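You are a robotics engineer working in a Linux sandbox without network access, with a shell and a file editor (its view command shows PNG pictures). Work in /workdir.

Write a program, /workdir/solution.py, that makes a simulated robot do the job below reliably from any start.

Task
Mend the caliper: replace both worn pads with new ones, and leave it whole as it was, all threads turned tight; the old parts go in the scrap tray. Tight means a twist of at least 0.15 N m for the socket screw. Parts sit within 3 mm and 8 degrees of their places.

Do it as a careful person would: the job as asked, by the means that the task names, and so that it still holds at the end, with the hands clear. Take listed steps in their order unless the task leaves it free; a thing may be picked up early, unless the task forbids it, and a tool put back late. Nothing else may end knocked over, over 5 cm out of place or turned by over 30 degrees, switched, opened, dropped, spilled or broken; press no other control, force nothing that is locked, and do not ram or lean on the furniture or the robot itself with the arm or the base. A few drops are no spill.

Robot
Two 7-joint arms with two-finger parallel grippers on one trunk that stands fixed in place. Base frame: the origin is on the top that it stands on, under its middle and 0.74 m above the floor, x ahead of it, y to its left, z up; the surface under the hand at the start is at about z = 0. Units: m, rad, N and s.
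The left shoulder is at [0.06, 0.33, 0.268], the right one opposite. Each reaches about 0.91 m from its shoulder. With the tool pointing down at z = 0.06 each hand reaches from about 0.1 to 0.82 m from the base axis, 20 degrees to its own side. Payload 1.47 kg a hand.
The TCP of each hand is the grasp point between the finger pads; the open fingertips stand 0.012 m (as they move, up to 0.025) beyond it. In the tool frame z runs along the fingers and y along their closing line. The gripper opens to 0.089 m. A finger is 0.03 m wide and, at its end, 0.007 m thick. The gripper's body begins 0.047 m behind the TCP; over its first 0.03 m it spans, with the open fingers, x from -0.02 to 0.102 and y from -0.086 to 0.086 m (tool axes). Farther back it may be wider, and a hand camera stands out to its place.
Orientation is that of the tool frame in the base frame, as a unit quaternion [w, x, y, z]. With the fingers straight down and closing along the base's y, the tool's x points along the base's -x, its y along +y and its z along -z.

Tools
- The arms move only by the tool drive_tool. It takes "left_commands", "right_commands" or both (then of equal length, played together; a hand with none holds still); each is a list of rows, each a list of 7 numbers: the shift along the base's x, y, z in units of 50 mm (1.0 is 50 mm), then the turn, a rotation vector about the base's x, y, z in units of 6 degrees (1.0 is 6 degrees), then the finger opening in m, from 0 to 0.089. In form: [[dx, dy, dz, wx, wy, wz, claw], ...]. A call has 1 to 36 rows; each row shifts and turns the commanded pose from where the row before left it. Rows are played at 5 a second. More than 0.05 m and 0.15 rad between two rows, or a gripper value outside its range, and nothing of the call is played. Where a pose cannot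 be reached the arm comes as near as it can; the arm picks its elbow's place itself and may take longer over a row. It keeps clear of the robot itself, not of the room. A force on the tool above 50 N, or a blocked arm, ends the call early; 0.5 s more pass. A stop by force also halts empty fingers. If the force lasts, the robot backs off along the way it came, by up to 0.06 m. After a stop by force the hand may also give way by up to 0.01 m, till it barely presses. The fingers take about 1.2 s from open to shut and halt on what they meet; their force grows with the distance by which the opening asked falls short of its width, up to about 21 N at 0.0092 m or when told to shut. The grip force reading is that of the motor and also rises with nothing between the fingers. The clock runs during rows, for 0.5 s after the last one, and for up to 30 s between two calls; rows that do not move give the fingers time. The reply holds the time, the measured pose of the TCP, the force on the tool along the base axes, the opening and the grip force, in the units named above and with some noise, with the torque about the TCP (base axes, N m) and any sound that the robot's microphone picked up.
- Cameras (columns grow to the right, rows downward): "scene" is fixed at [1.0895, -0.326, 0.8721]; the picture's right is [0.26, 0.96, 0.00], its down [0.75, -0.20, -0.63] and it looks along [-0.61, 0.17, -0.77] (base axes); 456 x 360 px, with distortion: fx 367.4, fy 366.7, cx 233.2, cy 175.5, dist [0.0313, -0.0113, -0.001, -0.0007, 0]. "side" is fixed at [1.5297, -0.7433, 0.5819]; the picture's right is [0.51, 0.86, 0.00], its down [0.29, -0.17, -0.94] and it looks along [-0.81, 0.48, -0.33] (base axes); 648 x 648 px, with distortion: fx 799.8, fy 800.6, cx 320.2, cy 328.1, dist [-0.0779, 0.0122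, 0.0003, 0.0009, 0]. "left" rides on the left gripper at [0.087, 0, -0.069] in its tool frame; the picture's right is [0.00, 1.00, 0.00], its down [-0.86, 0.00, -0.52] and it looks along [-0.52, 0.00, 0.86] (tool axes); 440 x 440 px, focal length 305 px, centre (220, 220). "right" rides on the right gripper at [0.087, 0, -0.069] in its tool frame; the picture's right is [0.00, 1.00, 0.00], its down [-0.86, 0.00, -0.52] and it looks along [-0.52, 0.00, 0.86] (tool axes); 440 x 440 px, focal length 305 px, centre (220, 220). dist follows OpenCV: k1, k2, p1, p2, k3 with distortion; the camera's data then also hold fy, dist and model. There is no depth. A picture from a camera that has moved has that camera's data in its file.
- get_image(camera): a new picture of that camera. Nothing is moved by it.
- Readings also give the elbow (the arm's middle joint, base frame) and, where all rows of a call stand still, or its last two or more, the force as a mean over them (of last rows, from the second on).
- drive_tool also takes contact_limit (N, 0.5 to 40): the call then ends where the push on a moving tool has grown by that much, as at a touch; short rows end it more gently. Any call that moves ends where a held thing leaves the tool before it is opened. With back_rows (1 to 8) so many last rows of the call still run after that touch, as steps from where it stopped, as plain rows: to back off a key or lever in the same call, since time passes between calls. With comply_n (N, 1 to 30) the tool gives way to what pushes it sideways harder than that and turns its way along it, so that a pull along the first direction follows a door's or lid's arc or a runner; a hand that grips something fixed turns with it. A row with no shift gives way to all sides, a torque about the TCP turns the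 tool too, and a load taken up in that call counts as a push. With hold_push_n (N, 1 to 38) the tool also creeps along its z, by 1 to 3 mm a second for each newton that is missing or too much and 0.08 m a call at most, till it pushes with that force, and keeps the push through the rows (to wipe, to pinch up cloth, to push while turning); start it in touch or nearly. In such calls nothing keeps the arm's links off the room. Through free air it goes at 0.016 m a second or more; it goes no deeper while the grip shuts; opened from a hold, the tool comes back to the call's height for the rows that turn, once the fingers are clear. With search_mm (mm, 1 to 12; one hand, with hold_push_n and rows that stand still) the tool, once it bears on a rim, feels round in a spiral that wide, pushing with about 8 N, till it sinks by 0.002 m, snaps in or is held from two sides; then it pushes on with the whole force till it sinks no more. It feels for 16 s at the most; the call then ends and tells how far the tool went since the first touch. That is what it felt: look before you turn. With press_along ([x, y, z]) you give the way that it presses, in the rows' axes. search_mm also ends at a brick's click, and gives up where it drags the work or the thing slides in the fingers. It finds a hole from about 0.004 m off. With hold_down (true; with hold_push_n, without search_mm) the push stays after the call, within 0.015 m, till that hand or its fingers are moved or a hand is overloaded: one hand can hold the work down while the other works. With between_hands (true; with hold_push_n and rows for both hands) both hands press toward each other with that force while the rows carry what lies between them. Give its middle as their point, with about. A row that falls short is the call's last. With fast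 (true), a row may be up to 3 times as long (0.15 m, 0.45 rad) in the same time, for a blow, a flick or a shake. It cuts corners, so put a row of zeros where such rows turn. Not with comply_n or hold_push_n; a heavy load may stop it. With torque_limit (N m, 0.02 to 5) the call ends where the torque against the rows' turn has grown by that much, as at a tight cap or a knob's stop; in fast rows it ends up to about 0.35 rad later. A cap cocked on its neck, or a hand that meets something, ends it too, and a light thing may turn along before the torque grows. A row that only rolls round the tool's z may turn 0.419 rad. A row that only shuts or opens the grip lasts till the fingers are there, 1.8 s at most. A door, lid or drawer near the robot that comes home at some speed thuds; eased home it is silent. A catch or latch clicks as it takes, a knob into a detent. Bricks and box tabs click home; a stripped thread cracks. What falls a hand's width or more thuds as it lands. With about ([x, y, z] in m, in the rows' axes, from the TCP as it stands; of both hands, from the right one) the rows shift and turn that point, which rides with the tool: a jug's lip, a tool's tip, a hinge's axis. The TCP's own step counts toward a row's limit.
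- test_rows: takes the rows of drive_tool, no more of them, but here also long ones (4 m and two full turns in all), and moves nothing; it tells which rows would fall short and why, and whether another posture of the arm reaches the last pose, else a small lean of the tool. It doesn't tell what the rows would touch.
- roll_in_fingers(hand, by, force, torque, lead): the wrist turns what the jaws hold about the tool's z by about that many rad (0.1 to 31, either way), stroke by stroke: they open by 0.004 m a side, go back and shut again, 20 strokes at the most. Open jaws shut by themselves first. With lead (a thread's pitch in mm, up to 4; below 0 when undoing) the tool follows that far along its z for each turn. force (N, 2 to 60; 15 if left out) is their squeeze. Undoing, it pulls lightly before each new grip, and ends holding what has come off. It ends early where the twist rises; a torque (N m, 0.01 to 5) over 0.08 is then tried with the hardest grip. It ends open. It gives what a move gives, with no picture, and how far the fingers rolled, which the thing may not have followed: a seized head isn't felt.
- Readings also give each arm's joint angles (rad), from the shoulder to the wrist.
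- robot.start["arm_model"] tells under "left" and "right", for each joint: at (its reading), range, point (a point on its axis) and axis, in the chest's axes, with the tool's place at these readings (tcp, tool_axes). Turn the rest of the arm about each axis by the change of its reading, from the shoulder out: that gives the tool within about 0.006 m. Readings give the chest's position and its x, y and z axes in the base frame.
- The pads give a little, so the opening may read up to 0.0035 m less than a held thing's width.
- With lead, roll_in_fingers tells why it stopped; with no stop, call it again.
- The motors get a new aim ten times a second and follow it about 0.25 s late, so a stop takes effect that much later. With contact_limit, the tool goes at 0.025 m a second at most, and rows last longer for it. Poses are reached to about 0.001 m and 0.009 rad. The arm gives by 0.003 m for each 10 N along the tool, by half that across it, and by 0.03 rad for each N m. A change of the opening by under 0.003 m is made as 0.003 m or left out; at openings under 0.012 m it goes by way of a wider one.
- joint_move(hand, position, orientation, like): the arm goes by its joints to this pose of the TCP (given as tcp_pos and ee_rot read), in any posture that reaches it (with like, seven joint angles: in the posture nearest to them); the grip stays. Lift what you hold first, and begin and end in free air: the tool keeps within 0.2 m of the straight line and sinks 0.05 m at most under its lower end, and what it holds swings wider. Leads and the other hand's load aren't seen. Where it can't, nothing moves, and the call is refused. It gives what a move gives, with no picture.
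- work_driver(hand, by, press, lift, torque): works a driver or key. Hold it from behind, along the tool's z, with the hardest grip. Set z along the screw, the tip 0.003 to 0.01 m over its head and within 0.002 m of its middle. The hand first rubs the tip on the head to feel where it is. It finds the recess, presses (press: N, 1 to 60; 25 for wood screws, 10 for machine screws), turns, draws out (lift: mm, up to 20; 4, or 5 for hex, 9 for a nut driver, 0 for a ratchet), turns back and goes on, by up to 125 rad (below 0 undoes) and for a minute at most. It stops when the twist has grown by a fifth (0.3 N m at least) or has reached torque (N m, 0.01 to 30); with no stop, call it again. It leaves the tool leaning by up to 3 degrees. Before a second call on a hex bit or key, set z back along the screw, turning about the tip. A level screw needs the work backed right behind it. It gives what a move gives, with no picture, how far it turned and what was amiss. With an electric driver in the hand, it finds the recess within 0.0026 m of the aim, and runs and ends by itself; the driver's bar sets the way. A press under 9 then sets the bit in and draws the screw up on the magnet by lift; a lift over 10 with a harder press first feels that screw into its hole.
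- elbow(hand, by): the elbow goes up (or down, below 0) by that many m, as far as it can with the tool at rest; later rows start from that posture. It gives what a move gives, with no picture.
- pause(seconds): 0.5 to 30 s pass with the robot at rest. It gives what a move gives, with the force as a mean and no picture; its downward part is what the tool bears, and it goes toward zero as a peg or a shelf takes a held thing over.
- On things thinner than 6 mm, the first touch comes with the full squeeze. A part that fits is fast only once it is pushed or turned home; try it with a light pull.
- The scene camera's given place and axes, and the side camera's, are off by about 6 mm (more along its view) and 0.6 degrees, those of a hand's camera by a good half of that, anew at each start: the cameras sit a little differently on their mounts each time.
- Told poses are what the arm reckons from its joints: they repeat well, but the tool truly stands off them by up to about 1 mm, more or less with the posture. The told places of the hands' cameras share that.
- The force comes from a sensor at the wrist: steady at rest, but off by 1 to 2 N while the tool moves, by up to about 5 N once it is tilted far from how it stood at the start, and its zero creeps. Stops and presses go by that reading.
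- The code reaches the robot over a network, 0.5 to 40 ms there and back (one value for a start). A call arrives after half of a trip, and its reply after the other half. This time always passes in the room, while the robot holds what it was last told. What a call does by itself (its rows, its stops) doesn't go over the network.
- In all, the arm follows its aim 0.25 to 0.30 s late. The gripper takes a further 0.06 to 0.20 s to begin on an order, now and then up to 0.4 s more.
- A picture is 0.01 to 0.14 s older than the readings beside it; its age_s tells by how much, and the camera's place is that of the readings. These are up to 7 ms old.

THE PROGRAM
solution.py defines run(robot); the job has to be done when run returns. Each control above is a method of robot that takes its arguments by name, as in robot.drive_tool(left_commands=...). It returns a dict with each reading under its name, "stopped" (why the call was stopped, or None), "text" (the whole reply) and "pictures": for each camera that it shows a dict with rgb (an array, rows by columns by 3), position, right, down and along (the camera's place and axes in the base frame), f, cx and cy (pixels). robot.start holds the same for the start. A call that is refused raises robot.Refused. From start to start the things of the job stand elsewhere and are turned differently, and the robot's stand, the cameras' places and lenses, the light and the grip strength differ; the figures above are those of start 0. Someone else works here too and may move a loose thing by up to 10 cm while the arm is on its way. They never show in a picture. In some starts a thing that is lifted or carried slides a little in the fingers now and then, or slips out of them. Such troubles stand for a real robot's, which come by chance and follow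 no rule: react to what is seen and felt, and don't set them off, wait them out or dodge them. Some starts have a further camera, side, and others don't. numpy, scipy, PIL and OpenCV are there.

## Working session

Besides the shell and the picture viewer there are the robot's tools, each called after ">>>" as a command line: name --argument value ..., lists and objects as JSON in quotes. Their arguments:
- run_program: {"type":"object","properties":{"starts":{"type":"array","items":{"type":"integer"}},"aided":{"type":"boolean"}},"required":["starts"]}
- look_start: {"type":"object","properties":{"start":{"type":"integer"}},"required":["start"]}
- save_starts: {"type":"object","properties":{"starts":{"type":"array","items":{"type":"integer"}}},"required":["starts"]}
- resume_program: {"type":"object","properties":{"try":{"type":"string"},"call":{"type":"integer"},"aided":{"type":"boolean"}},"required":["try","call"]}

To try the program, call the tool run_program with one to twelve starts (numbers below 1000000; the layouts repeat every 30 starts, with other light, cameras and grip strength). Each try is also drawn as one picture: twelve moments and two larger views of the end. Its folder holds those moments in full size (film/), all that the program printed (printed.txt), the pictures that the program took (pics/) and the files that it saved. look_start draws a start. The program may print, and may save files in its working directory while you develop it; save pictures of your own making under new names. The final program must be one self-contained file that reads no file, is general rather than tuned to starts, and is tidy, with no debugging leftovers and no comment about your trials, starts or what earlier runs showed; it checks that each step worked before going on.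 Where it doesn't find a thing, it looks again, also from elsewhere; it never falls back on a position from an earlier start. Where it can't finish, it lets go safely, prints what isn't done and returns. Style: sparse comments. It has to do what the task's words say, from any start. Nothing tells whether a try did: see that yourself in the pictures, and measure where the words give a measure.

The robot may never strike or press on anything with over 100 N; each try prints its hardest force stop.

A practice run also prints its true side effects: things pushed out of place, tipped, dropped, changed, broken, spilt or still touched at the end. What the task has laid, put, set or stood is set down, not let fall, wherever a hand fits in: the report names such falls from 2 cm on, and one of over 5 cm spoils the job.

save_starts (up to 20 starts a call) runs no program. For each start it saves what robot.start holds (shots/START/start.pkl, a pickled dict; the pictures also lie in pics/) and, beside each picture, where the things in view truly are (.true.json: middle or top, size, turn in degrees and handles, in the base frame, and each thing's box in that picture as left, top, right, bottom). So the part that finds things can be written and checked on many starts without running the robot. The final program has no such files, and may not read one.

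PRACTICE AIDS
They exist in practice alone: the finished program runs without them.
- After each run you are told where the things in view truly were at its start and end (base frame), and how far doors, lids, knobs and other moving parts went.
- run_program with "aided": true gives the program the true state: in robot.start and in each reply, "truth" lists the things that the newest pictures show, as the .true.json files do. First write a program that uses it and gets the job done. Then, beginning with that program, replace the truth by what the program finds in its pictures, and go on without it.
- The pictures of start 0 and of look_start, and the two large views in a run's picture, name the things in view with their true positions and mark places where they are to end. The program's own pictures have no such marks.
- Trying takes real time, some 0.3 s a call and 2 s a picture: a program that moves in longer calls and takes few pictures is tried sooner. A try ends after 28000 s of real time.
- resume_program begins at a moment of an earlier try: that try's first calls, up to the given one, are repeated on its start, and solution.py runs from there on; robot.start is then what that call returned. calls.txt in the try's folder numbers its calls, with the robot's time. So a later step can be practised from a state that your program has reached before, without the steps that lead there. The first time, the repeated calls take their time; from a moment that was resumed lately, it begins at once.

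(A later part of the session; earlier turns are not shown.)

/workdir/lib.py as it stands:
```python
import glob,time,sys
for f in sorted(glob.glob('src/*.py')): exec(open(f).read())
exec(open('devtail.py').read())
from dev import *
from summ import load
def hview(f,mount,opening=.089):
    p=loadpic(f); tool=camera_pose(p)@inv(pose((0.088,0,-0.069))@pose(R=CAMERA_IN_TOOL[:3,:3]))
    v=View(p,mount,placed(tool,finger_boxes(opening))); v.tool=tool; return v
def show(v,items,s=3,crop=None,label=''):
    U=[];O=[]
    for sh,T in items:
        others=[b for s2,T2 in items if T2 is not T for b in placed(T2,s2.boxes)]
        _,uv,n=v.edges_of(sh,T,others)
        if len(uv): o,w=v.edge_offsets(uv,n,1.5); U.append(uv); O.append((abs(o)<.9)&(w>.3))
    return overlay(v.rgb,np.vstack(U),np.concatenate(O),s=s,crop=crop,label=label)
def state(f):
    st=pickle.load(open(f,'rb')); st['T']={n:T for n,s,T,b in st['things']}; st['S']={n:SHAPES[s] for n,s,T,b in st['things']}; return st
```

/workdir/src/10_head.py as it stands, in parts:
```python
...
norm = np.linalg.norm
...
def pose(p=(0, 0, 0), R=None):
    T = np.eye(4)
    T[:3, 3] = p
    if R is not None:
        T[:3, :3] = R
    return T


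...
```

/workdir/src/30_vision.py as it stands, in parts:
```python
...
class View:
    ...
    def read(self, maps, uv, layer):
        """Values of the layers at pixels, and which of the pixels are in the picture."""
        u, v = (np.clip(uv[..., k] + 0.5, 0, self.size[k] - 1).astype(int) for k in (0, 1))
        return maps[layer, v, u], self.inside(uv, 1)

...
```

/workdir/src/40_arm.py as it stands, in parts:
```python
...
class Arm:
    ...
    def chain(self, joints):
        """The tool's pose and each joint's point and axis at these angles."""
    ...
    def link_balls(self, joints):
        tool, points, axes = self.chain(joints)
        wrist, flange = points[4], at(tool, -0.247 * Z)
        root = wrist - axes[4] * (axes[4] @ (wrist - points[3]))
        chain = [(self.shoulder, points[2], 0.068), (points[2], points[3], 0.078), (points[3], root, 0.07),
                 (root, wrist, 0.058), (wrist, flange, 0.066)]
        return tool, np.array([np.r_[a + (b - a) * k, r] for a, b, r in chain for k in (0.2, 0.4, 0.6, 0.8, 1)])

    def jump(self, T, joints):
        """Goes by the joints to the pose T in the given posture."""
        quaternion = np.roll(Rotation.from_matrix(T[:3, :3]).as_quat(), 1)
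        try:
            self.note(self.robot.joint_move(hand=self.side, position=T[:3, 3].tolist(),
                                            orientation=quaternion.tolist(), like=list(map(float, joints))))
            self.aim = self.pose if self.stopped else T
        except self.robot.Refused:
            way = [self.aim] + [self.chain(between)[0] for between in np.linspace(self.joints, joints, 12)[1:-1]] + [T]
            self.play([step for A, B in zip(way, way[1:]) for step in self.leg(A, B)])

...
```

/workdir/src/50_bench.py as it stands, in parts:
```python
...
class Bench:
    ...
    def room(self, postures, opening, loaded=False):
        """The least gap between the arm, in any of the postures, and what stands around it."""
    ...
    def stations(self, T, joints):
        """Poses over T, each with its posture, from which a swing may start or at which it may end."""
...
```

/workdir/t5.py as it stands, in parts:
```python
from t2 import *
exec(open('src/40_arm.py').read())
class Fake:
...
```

View /workdir/v/a.png

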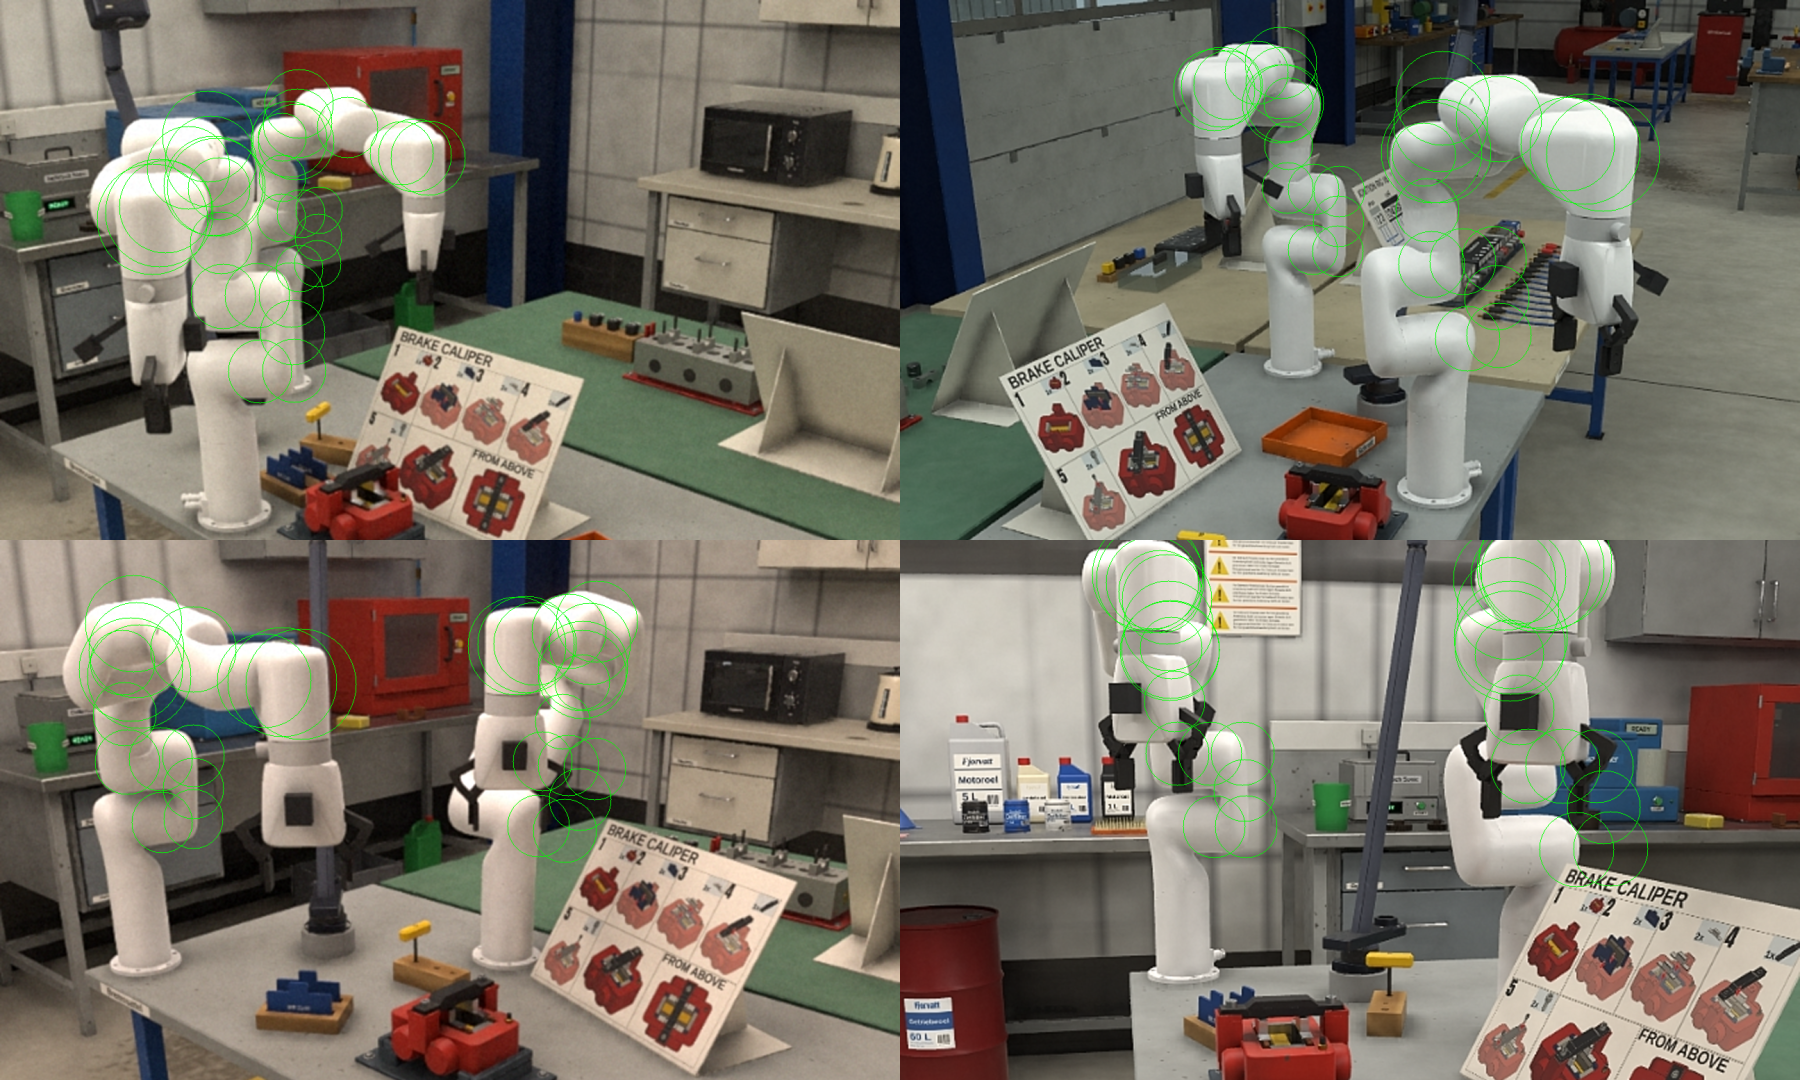

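```bash
cd /workdir && python3 - <<'E'
p='src/40_arm.py'; s=open(p).read()
old=s[s.index("        chain = [(self.shoulder, points[2], 0.068)"):s.index("    def jump(")]
new='''        bracket = self.shoulder - np.sign(self.shoulder[1]) * axes[1] * 0.085
        out = (points[2] - self.shoulder) * 0.42
        way = [bracket, bracket + out, self.shoulder + out, points[2], points[3], root, wrist, flange]
        radii = (0.05, 0.05, 0.051, 0.078, 0.07, 0.058, 0.066)
        return tool, np.array([np.r_[a + (b - a) * k / 4, r] for a, b, r in zip(way, way[1:], radii) for k in range(5)])

'''
open(p,'w').write(s.replace(old,new))
E
(python3 mock.py 0 1 2 3 4 5 6 7 8 9 10 11 12 13 14 > v/m1.txt 2>&1 & python3 mock.py 15 16 17 18 19 20 21 22 23 24 25 26 27 28 29 > v/m2.txt 2>&1; wait); cat v/m1.txt v/m2.txt | sed 's/ lean0->0 tilt0//g; s/spring. w35|//g; s/bar w24|//g' | cut -c1-420
```

```text
0 OK 10s cpu jointjump [-0.9  0.2  0.6 -0.1  0.4 -0.  -0.4]|key w18|sweep 300|sweep 300|wornpad1 w30 lean20->48 tilt68|wornpad2 w30 lean30->38 tilt68|newpad1 w30|newpad2 w30|key w18
 (guessed tray 0.29)1 OK 10s cpu key w18|sweep 300|sweep 300|spring2 w35 lean20->20 tilt0|wornpad1 w30 lean45->33 tilt78|wornpad2 w30 lean45->33 tilt78|newpad1 w30 lean30->30 tilt0|newpad2 w30 lean10->10 tilt0|spring2 w35 lean20->20 tilt0|key w18
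 (guessed holder 0.06)2 OK 11s cpu key w18|sweep 300|sweep 300|spring2 w35 lean20->20 tilt0|wornpad1 w30 lean45->33 tilt78|wornpad2 w30 lean30->38 tilt68|newpad1 w30 lean20->20 tilt0|newpad2 w30 lean30->30 tilt0|spring2 w35 lean20->20 tilt0|key w18
 (guessed holder 0.02)3 OK 10s cpu jointjump [-1.5  0.4  1.  -0.   0.5 -0.1 -0.5]|key w18|sweep 300|sweep 300|wornpad1 w30 lean20->48 tilt68|wornpad2 w30 lean30->38 tilt68|newpad1 w30|newpad2 w30|key w18
 (guessed tray 0.13)4 OK 7s cpu key w18 lean10->10 tilt0|sweep 300|sweep 300|wornpad1 w30 lean30->48 tilt78|wornpad2 w30 lean30->38 tilt68|newpad1 w30|newpad2 w30|key w18 lean10->10 tilt0
5 OK 11s cpu jointjump [ 1.   0.2 -0.8 -0.1 -0.3  0.   0.2]|key w18 lean20->20 tilt0|sweep 240|sweep 240|wornpad1 w30 lean20->48 tilt68|wornpad2 w30 lean30->38 tilt68|newpad1 w30|newpad2 w30|key w18 lean20->20 tilt0
6 OK 11s cpu key w18|sweep 300|sweep 300|wornpad1 w30 lean20->48 tilt68|wornpad2 w30 lean30->38 tilt68|newpad1 w30 lean10->10 tilt0|newpad2 w30|key w18
 (guessed holder 0.14)7 OK 9s cpu key w18|sweep 300|sweep 300|wornpad1 w30 lean45->33 tilt78|wornpad2 w30 lean30->38 tilt68|newpad1 w30|newpad2 w30|key w18
8 OK 10s cpu jointjump [-0.9  0.2  0.6 -0.1  0.4 -0.  -0.4]|key w18|sweep 300|sweep 300|wornpad1 w30 lean20->48 tilt68|wornpad2 w30 lean30->38 tilt68|newpad1 w5 lean15->15 tilt0|newpad2 w5 lean15->15 tilt0|key w18
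 (guessed holder 0.03)9 OK 9s cpu key w18|sweep 300|sweep 300|wornpad1 w30 lean20->58 tilt78|wornpad2 w30 lean20->48 tilt68|newpad1 w30|newpad2 w30|key w18
 (guessed holder 0.01)10 OK 10s cpu key w18|sweep 300|sweep 300|wornpad1 w30 lean20->48 tilt68|wornpad2 w30 lean30->38 tilt68|newpad1 w30 lean20->20 tilt0|newpad2 w30 lean10->10 tilt0|key w18
11 OK 10s cpu jointjump [-1.3  0.4  0.8 -0.1  0.6 -0.2 -0.6]|key w18|sweep 300|sweep 300|wornpad1 w30 lean20->48 tilt68|wornpad2 w30 lean30->38 tilt68|newpad1 w30 lean10->10 tilt0|newpad2 w30|key w18
12 OK 9s cpu key w18|sweep 300|sweep 300|wornpad1 w30 lean20->48 tilt68|wornpad2 w30 lean30->38 tilt68|newpad1 w30 lean10->10 tilt0|newpad2 w30|key w18
 (guessed holder 0.03)13 OK 12s cpu key w18|sweep 300|sweep 300|spring2 w35 lean20->20 tilt0|wornpad1 w30 lean45->33 tilt78|wornpad2 w30 lean30->38 tilt68|newpad1 w30 lean20->20 tilt0|newpad2 w30|spring2 w35 lean20->20 tilt0|key w18
14 OK 18s cpu key w18 lean20->20 tilt0|sweep 120|sweep 240|wornpad1 w30 lean30->38 tilt68|wornpad2 w30 lean30->48 tilt78|newpad1 w30|newpad2 w5|key w18 lean20->20 tilt0
15 OK 9s cpu key w18|sweep 300|sweep 300|wornpad1 w30 lean20->48 tilt68|wornpad2 w30 lean30->48 tilt78|newpad1 w30|newpad2 w30|key w18
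 (guessed tray 0.14)16 OK 9s cpu key w18 lean10->10 tilt0|sweep 300|sweep 300|wornpad1 w30 lean30->48 tilt78|wornpad2 w30 lean30->38 tilt68|newpad1 w30|newpad2 w30|key w18 lean10->10 tilt0
 (guessed tray 0.13)17 OK 9s cpu key w18|sweep 300|sweep 300|wornpad1 w30 lean30->48 tilt78|wornpad2 w30 lean30->38 tilt68|newpad1 w30|newpad2 w30|key w18
18 OK 9s cpu key w18|sweep 300|sweep 300|wornpad1 w30 lean20->48 tilt68|wornpad2 w30 lean30->38 tilt68|newpad1 w30 lean10->10 tilt0|newpad2 w30|key w18
19 OK 10s cpu jointjump [ 0.9  0.1 -0.7 -0.1 -0.3  0.   0.2]|key w18|sweep 300|sweep 300|wornpad1 w30 lean20->48 tilt68|wornpad2 w30 lean30->38 tilt68|newpad1 w30 lean10->10 tilt0|newpad2 w30|key w18
 (guessed tray 0.03)20 OK 7s cpu jointjump [-0.8  0.2  0.4 -0.1  0.3 -0.  -0.4]|key w18|sweep 300|sweep 300|wornpad1 w30 lean20->48 tilt68|wornpad2 w30 lean30->38 tilt68|newpad1 w30|newpad2 w30|key w18
 (guessed holder 0.03)21 FAIL at fit new pad 1: there is no clear way for the arm 8s cpu key w18|sweep 300|sweep 300|spring2 w35 lean20->20 tilt0|wornpad1 w30 lean45->33 tilt78|wornpad2 w30 lean30->38 tilt68|newpad1 w30 lean20->20 tilt0
 (guessed tray 0.34)22 OK 8s cpu key w18|sweep 300|sweep 300|spring1 w35 lean20->20 tilt0|spring2 w35 lean20->20 tilt0|wornpad1 w30 lean45->33 tilt78|wornpad2 w30 lean30->48 tilt78|newpad1 w30 lean20->20 tilt0|newpad2 w30 lean20->20 tilt0|spring1 w35 lean20->20 tilt0|spring2 w35 lean20->20 tilt0|key w18
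23 OK 10s cpu key w18|sweep 300|sweep 300|wornpad1 w30 lean20->48 tilt68|wornpad2 w30 lean30->38 tilt68|newpad1 w30|newpad2 w30|key w18
 (guessed holder 0.05) (guessed tray 0.04)24 OK 12s cpu key w18|sweep 300|sweep 300|spring2 w35 lean20->20 tilt0|wornpad1 w30 lean45->33 tilt78|wornpad2 w30 lean20->48 tilt68|newpad1 w30 lean20->20 tilt0|newpad2 w30|spring2 w35 lean20->20 tilt0|key w18
25 OK 10s cpu key w18|sweep 300|sweep 300|spring2 w35 lean10->10 tilt0|wornpad1 w30 lean20->48 tilt68|wornpad2 w30 lean30->38 tilt68|newpad1 w30 lean10->10 tilt0|newpad2 w30 lean10->10 tilt0|spring2 w35 lean10->10 tilt0|key w18
26 OK 12s cpu key w18|sweep 300|sweep 300|spring2 w35 lean20->20 tilt0|wornpad1 w30 lean45->33 tilt78|wornpad2 w30 lean30->38 tilt68|newpad1 w30 lean20->20 tilt0|newpad2 w30|spring2 w35 lean20->20 tilt0|key w18
27 OK 9s cpu key w18|sweep 300|sweep 300|wornpad1 w30 lean20->48 tilt68|wornpad2 w30 lean30->38 tilt68|newpad1 w30 lean10->10 tilt0|newpad2 w30|key w18
 (guessed holder 0.05) (guessed tray 0.04)28 OK 12s cpu key w18|sweep 300|sweep 300|spring2 w35 lean20->20 tilt0|wornpad1 w30 lean45->33 tilt78|wornpad2 w30 lean20->48 tilt68|newpad1 w30 lean20->20 tilt0|newpad2 w30 lean30->30 tilt0|spring2 w35 lean20->20 tilt0|key w18
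 (guessed tray 0.04)29 OK 15s cpu key w18 lean20->20 tilt0|sweep 120|sweep 240|wornpad1 w30 lean30->38 tilt68|wornpad2 w30 lean30->48 tilt78|newpad1 w30|newpad2 w30 lean10->10 tilt0|key w18 lean20->20 tilt0
```

```bash
cd /workdir && cat > t10.py <<'E'
import sys; S=sys.argv[1]; sys.argv=['x',S]
import traceback
try: exec(open('mock.py').read())
except Trouble as e:
    tb=sys.exc_info()[2]
    while tb.tb_next: tb=tb.tb_next
    L=tb.tb_frame.f_locals
arm=job.arm; T=L['T']; goal=L['goal']
print(np.round(arm.joints,2),np.round(goal,2),arm.aim[:3,3],T[:3,3],arm.aim[:3,2],T[:3,2])
for t in job.things.values(): print(t.name,t.pose[:3,3])
for (r1,A,first) in job.stations(arm.aim,arm.joints):
  for (r2,B,last) in job.stations(T,goal):
    swing = np.linspace(first, last, 24); way = np.array([arm.chain(joints)[0][:3, 3] for joints in swing])
    print(r1,r2,'sink %.3f off %.3f room %.3f'%(way[[0,-1],2].min()-way[:,2].min(),norm(way - np.linspace(way[0], way[-1], 24), axis=1).max(),job.room(swing,arm.opening,True)),np.round(first,1),np.round(last,1))
E
python3 t10.py 21
```

```text
 (guessed holder 0.03)[ 1.08  0.16 -0.    2.14  0.09  1.49  0.11] [-0.81  0.29  0.    1.84  0.32  1.05  1.35] [0.1902 0.0414 0.1357] [0.4688 0.6812 0.1767] [-0.3705  0.4917 -0.788 ] [ 0.1846 -0.1979 -0.9627]
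caliper [0.283 0.424 0.   ]
tray [0.146 0.1   0.   ]
leaflet [0.594 0.187 0.   ]
rack [0.488  0.6606 0.    ]
holder [0.6455 0.5412 0.    ]
key [0.668 0.568 0.006]
bar [0.423  0.304  0.0004]
new pad 1 [0.4669 0.6832 0.0058]
worn pad 1 [0.1051 0.1543 0.009 ]
spring 1 [0.483  0.424  0.0004]
new pad 2 [0.5006 0.6471 0.0058]
worn pad 2 [0.146 0.1   0.009]
spring 2 [0.303  0.204  0.0004]
0 0 sink 0.001 off 0.198 room -0.015 [ 1.1  0.2 -0.   2.1  0.1  1.5  0.1] [-0.8  0.3  0.   1.8  0.3  1.1  1.3]
0 0.04 sink 0.000 off 0.199 room -0.012 [ 1.1  0.2 -0.   2.1  0.1  1.5  0.1] [-0.8  0.2 -0.   1.8  0.3  1.2  1.4]
0 0.08 sink 0.000 off 0.201 room -0.009 [ 1.1  0.2 -0.   2.1  0.1  1.5  0.1] [-0.8  0.2  0.   1.7  0.3  1.3  1.4]
0 0.13 sink 0.000 off 0.205 room -0.007 [ 1.1  0.2 -0.   2.1  0.1  1.5  0.1] [-0.8  0.2  0.   1.6  0.3  1.4  1.4]
0 0.2 sink 0.000 off 0.215 room -0.007 [ 1.1  0.2 -0.   2.1  0.1  1.5  0.1] [-0.8  0.2 -0.   1.3  0.3  1.6  1.5]
0.04 0 sink 0.011 off 0.198 room 0.001 [ 1.1  0.1 -0.   2.1  0.1  1.6  0.1] [-0.8  0.3  0.   1.8  0.3  1.1  1.3]
0.04 0.04 sink 0.000 off 0.198 room 0.006 [ 1.1  0.1 -0.   2.1  0.1  1.6  0.1] [-0.8  0.2 -0.   1.8  0.3  1.2  1.4]
0.04 0.08 sink 0.000 off 0.199 room 0.009 [ 1.1  0.1 -0.   2.1  0.1  1.6  0.1] [-0.8  0.2  0.   1.7  0.3  1.3  1.4]
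0.04 0.13 sink 0.000 off 0.202 room 0.011 [ 1.1  0.1 -0.   2.1  0.1  1.6  0.1] [-0.8  0.2  0.   1.6  0.3  1.4  1.4]
0.04 0.2 sink 0.000 off 0.210 room 0.013 [ 1.1  0.1 -0.   2.1  0.1  1.6  0.1] [-0.8  0.2 -0.   1.3  0.3  1.6  1.5]
0.08 0 sink 0.000 off 0.199 room 0.016 [ 1.1  0.1 -0.   2.   0.1  1.7  0.1] [-0.8  0.3  0.   1.8  0.3  1.1  1.3]
0.08 0.04 sink 0.011 off 0.198 room 0.021 [ 1.1  0.1 -0.   2.   0.1  1.7  0.1] [-0.8  0.2 -0.   1.8  0.3  1.2  1.4]
0.08 0.08 sink 0.000 off 0.198 room 0.026 [ 1.1  0.1 -0.   2.   0.1  1.7  0.1] [-0.8  0.2  0.   1.7  0.3  1.3  1.4]
0.08 0.13 sink 0.000 off 0.199 room 0.029 [ 1.1  0.1 -0.   2.   0.1  1.7  0.1] [-0.8  0.2  0.   1.6  0.3  1.4  1.4]
0.08 0.2 sink 0.000 off 0.205 room 0.033 [ 1.1  0.1 -0.   2.   0.1  1.7  0.1] [-0.8  0.2 -0.   1.3  0.3  1.6  1.5]
0.13 0 sink 0.000 off 0.200 room 0.034 [ 1.1  0.  -0.   1.9  0.1  1.9  0.1] [-0.8  0.3  0.   1.8  0.3  1.1  1.3]
0.13 0.04 sink 0.000 off 0.198 room 0.040 [ 1.1  0.  -0.   1.9  0.1  1.9  0.1] [-0.8  0.2 -0.   1.8  0.3  1.2  1.4]
0.13 0.08 sink 0.007 off 0.197 room 0.045 [ 1.1  0.  -0.   1.9  0.1  1.9  0.1] [-0.8  0.2  0.   1.7  0.3  1.3  1.4]
0.13 0.13 sink 0.000 off 0.197 room 0.051 [ 1.1  0.  -0.   1.9  0.1  1.9  0.1] [-0.8  0.2  0.   1.6  0.3  1.4  1.4]
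0.13 0.2 sink 0.000 off 0.201 room 0.056 [ 1.1  0.  -0.   1.9  0.1  1.9  0.1] [-0.8  0.2 -0.   1.3  0.3  1.6  1.5]
0.2 0 sink 0.000 off 0.205 room 0.055 [ 1.1  0.  -0.   1.7  0.1  2.   0.2] [-0.8  0.3  0.   1.8  0.3  1.1  1.3]
0.2 0.04 sink 0.000 off 0.202 room 0.063 [ 1.1  0.  -0.   1.7  0.1  2.   0.2] [-0.8  0.2 -0.   1.8  0.3  1.2  1.4]
0.2 0.08 sink 0.000 off 0.199 room 0.071 [ 1.1  0.  -0.   1.7  0.1  2.   0.2] [-0.8  0.2  0.   1.7  0.3  1.3  1.4]
0.2 0.13 sink 0.002 off 0.197 room 0.080 [ 1.1  0.  -0.   1.7  0.1  2.   0.2] [-0.8  0.2  0.   1.6  0.3  1.4  1.4]
0.2 0.2 sink 0.000 off 0.197 room 0.092 [ 1.1  0.  -0.   1.7  0.1  2.   0.2] [-0.8  0.2 -0.   1.3  0.3  1.6  1.5]
```

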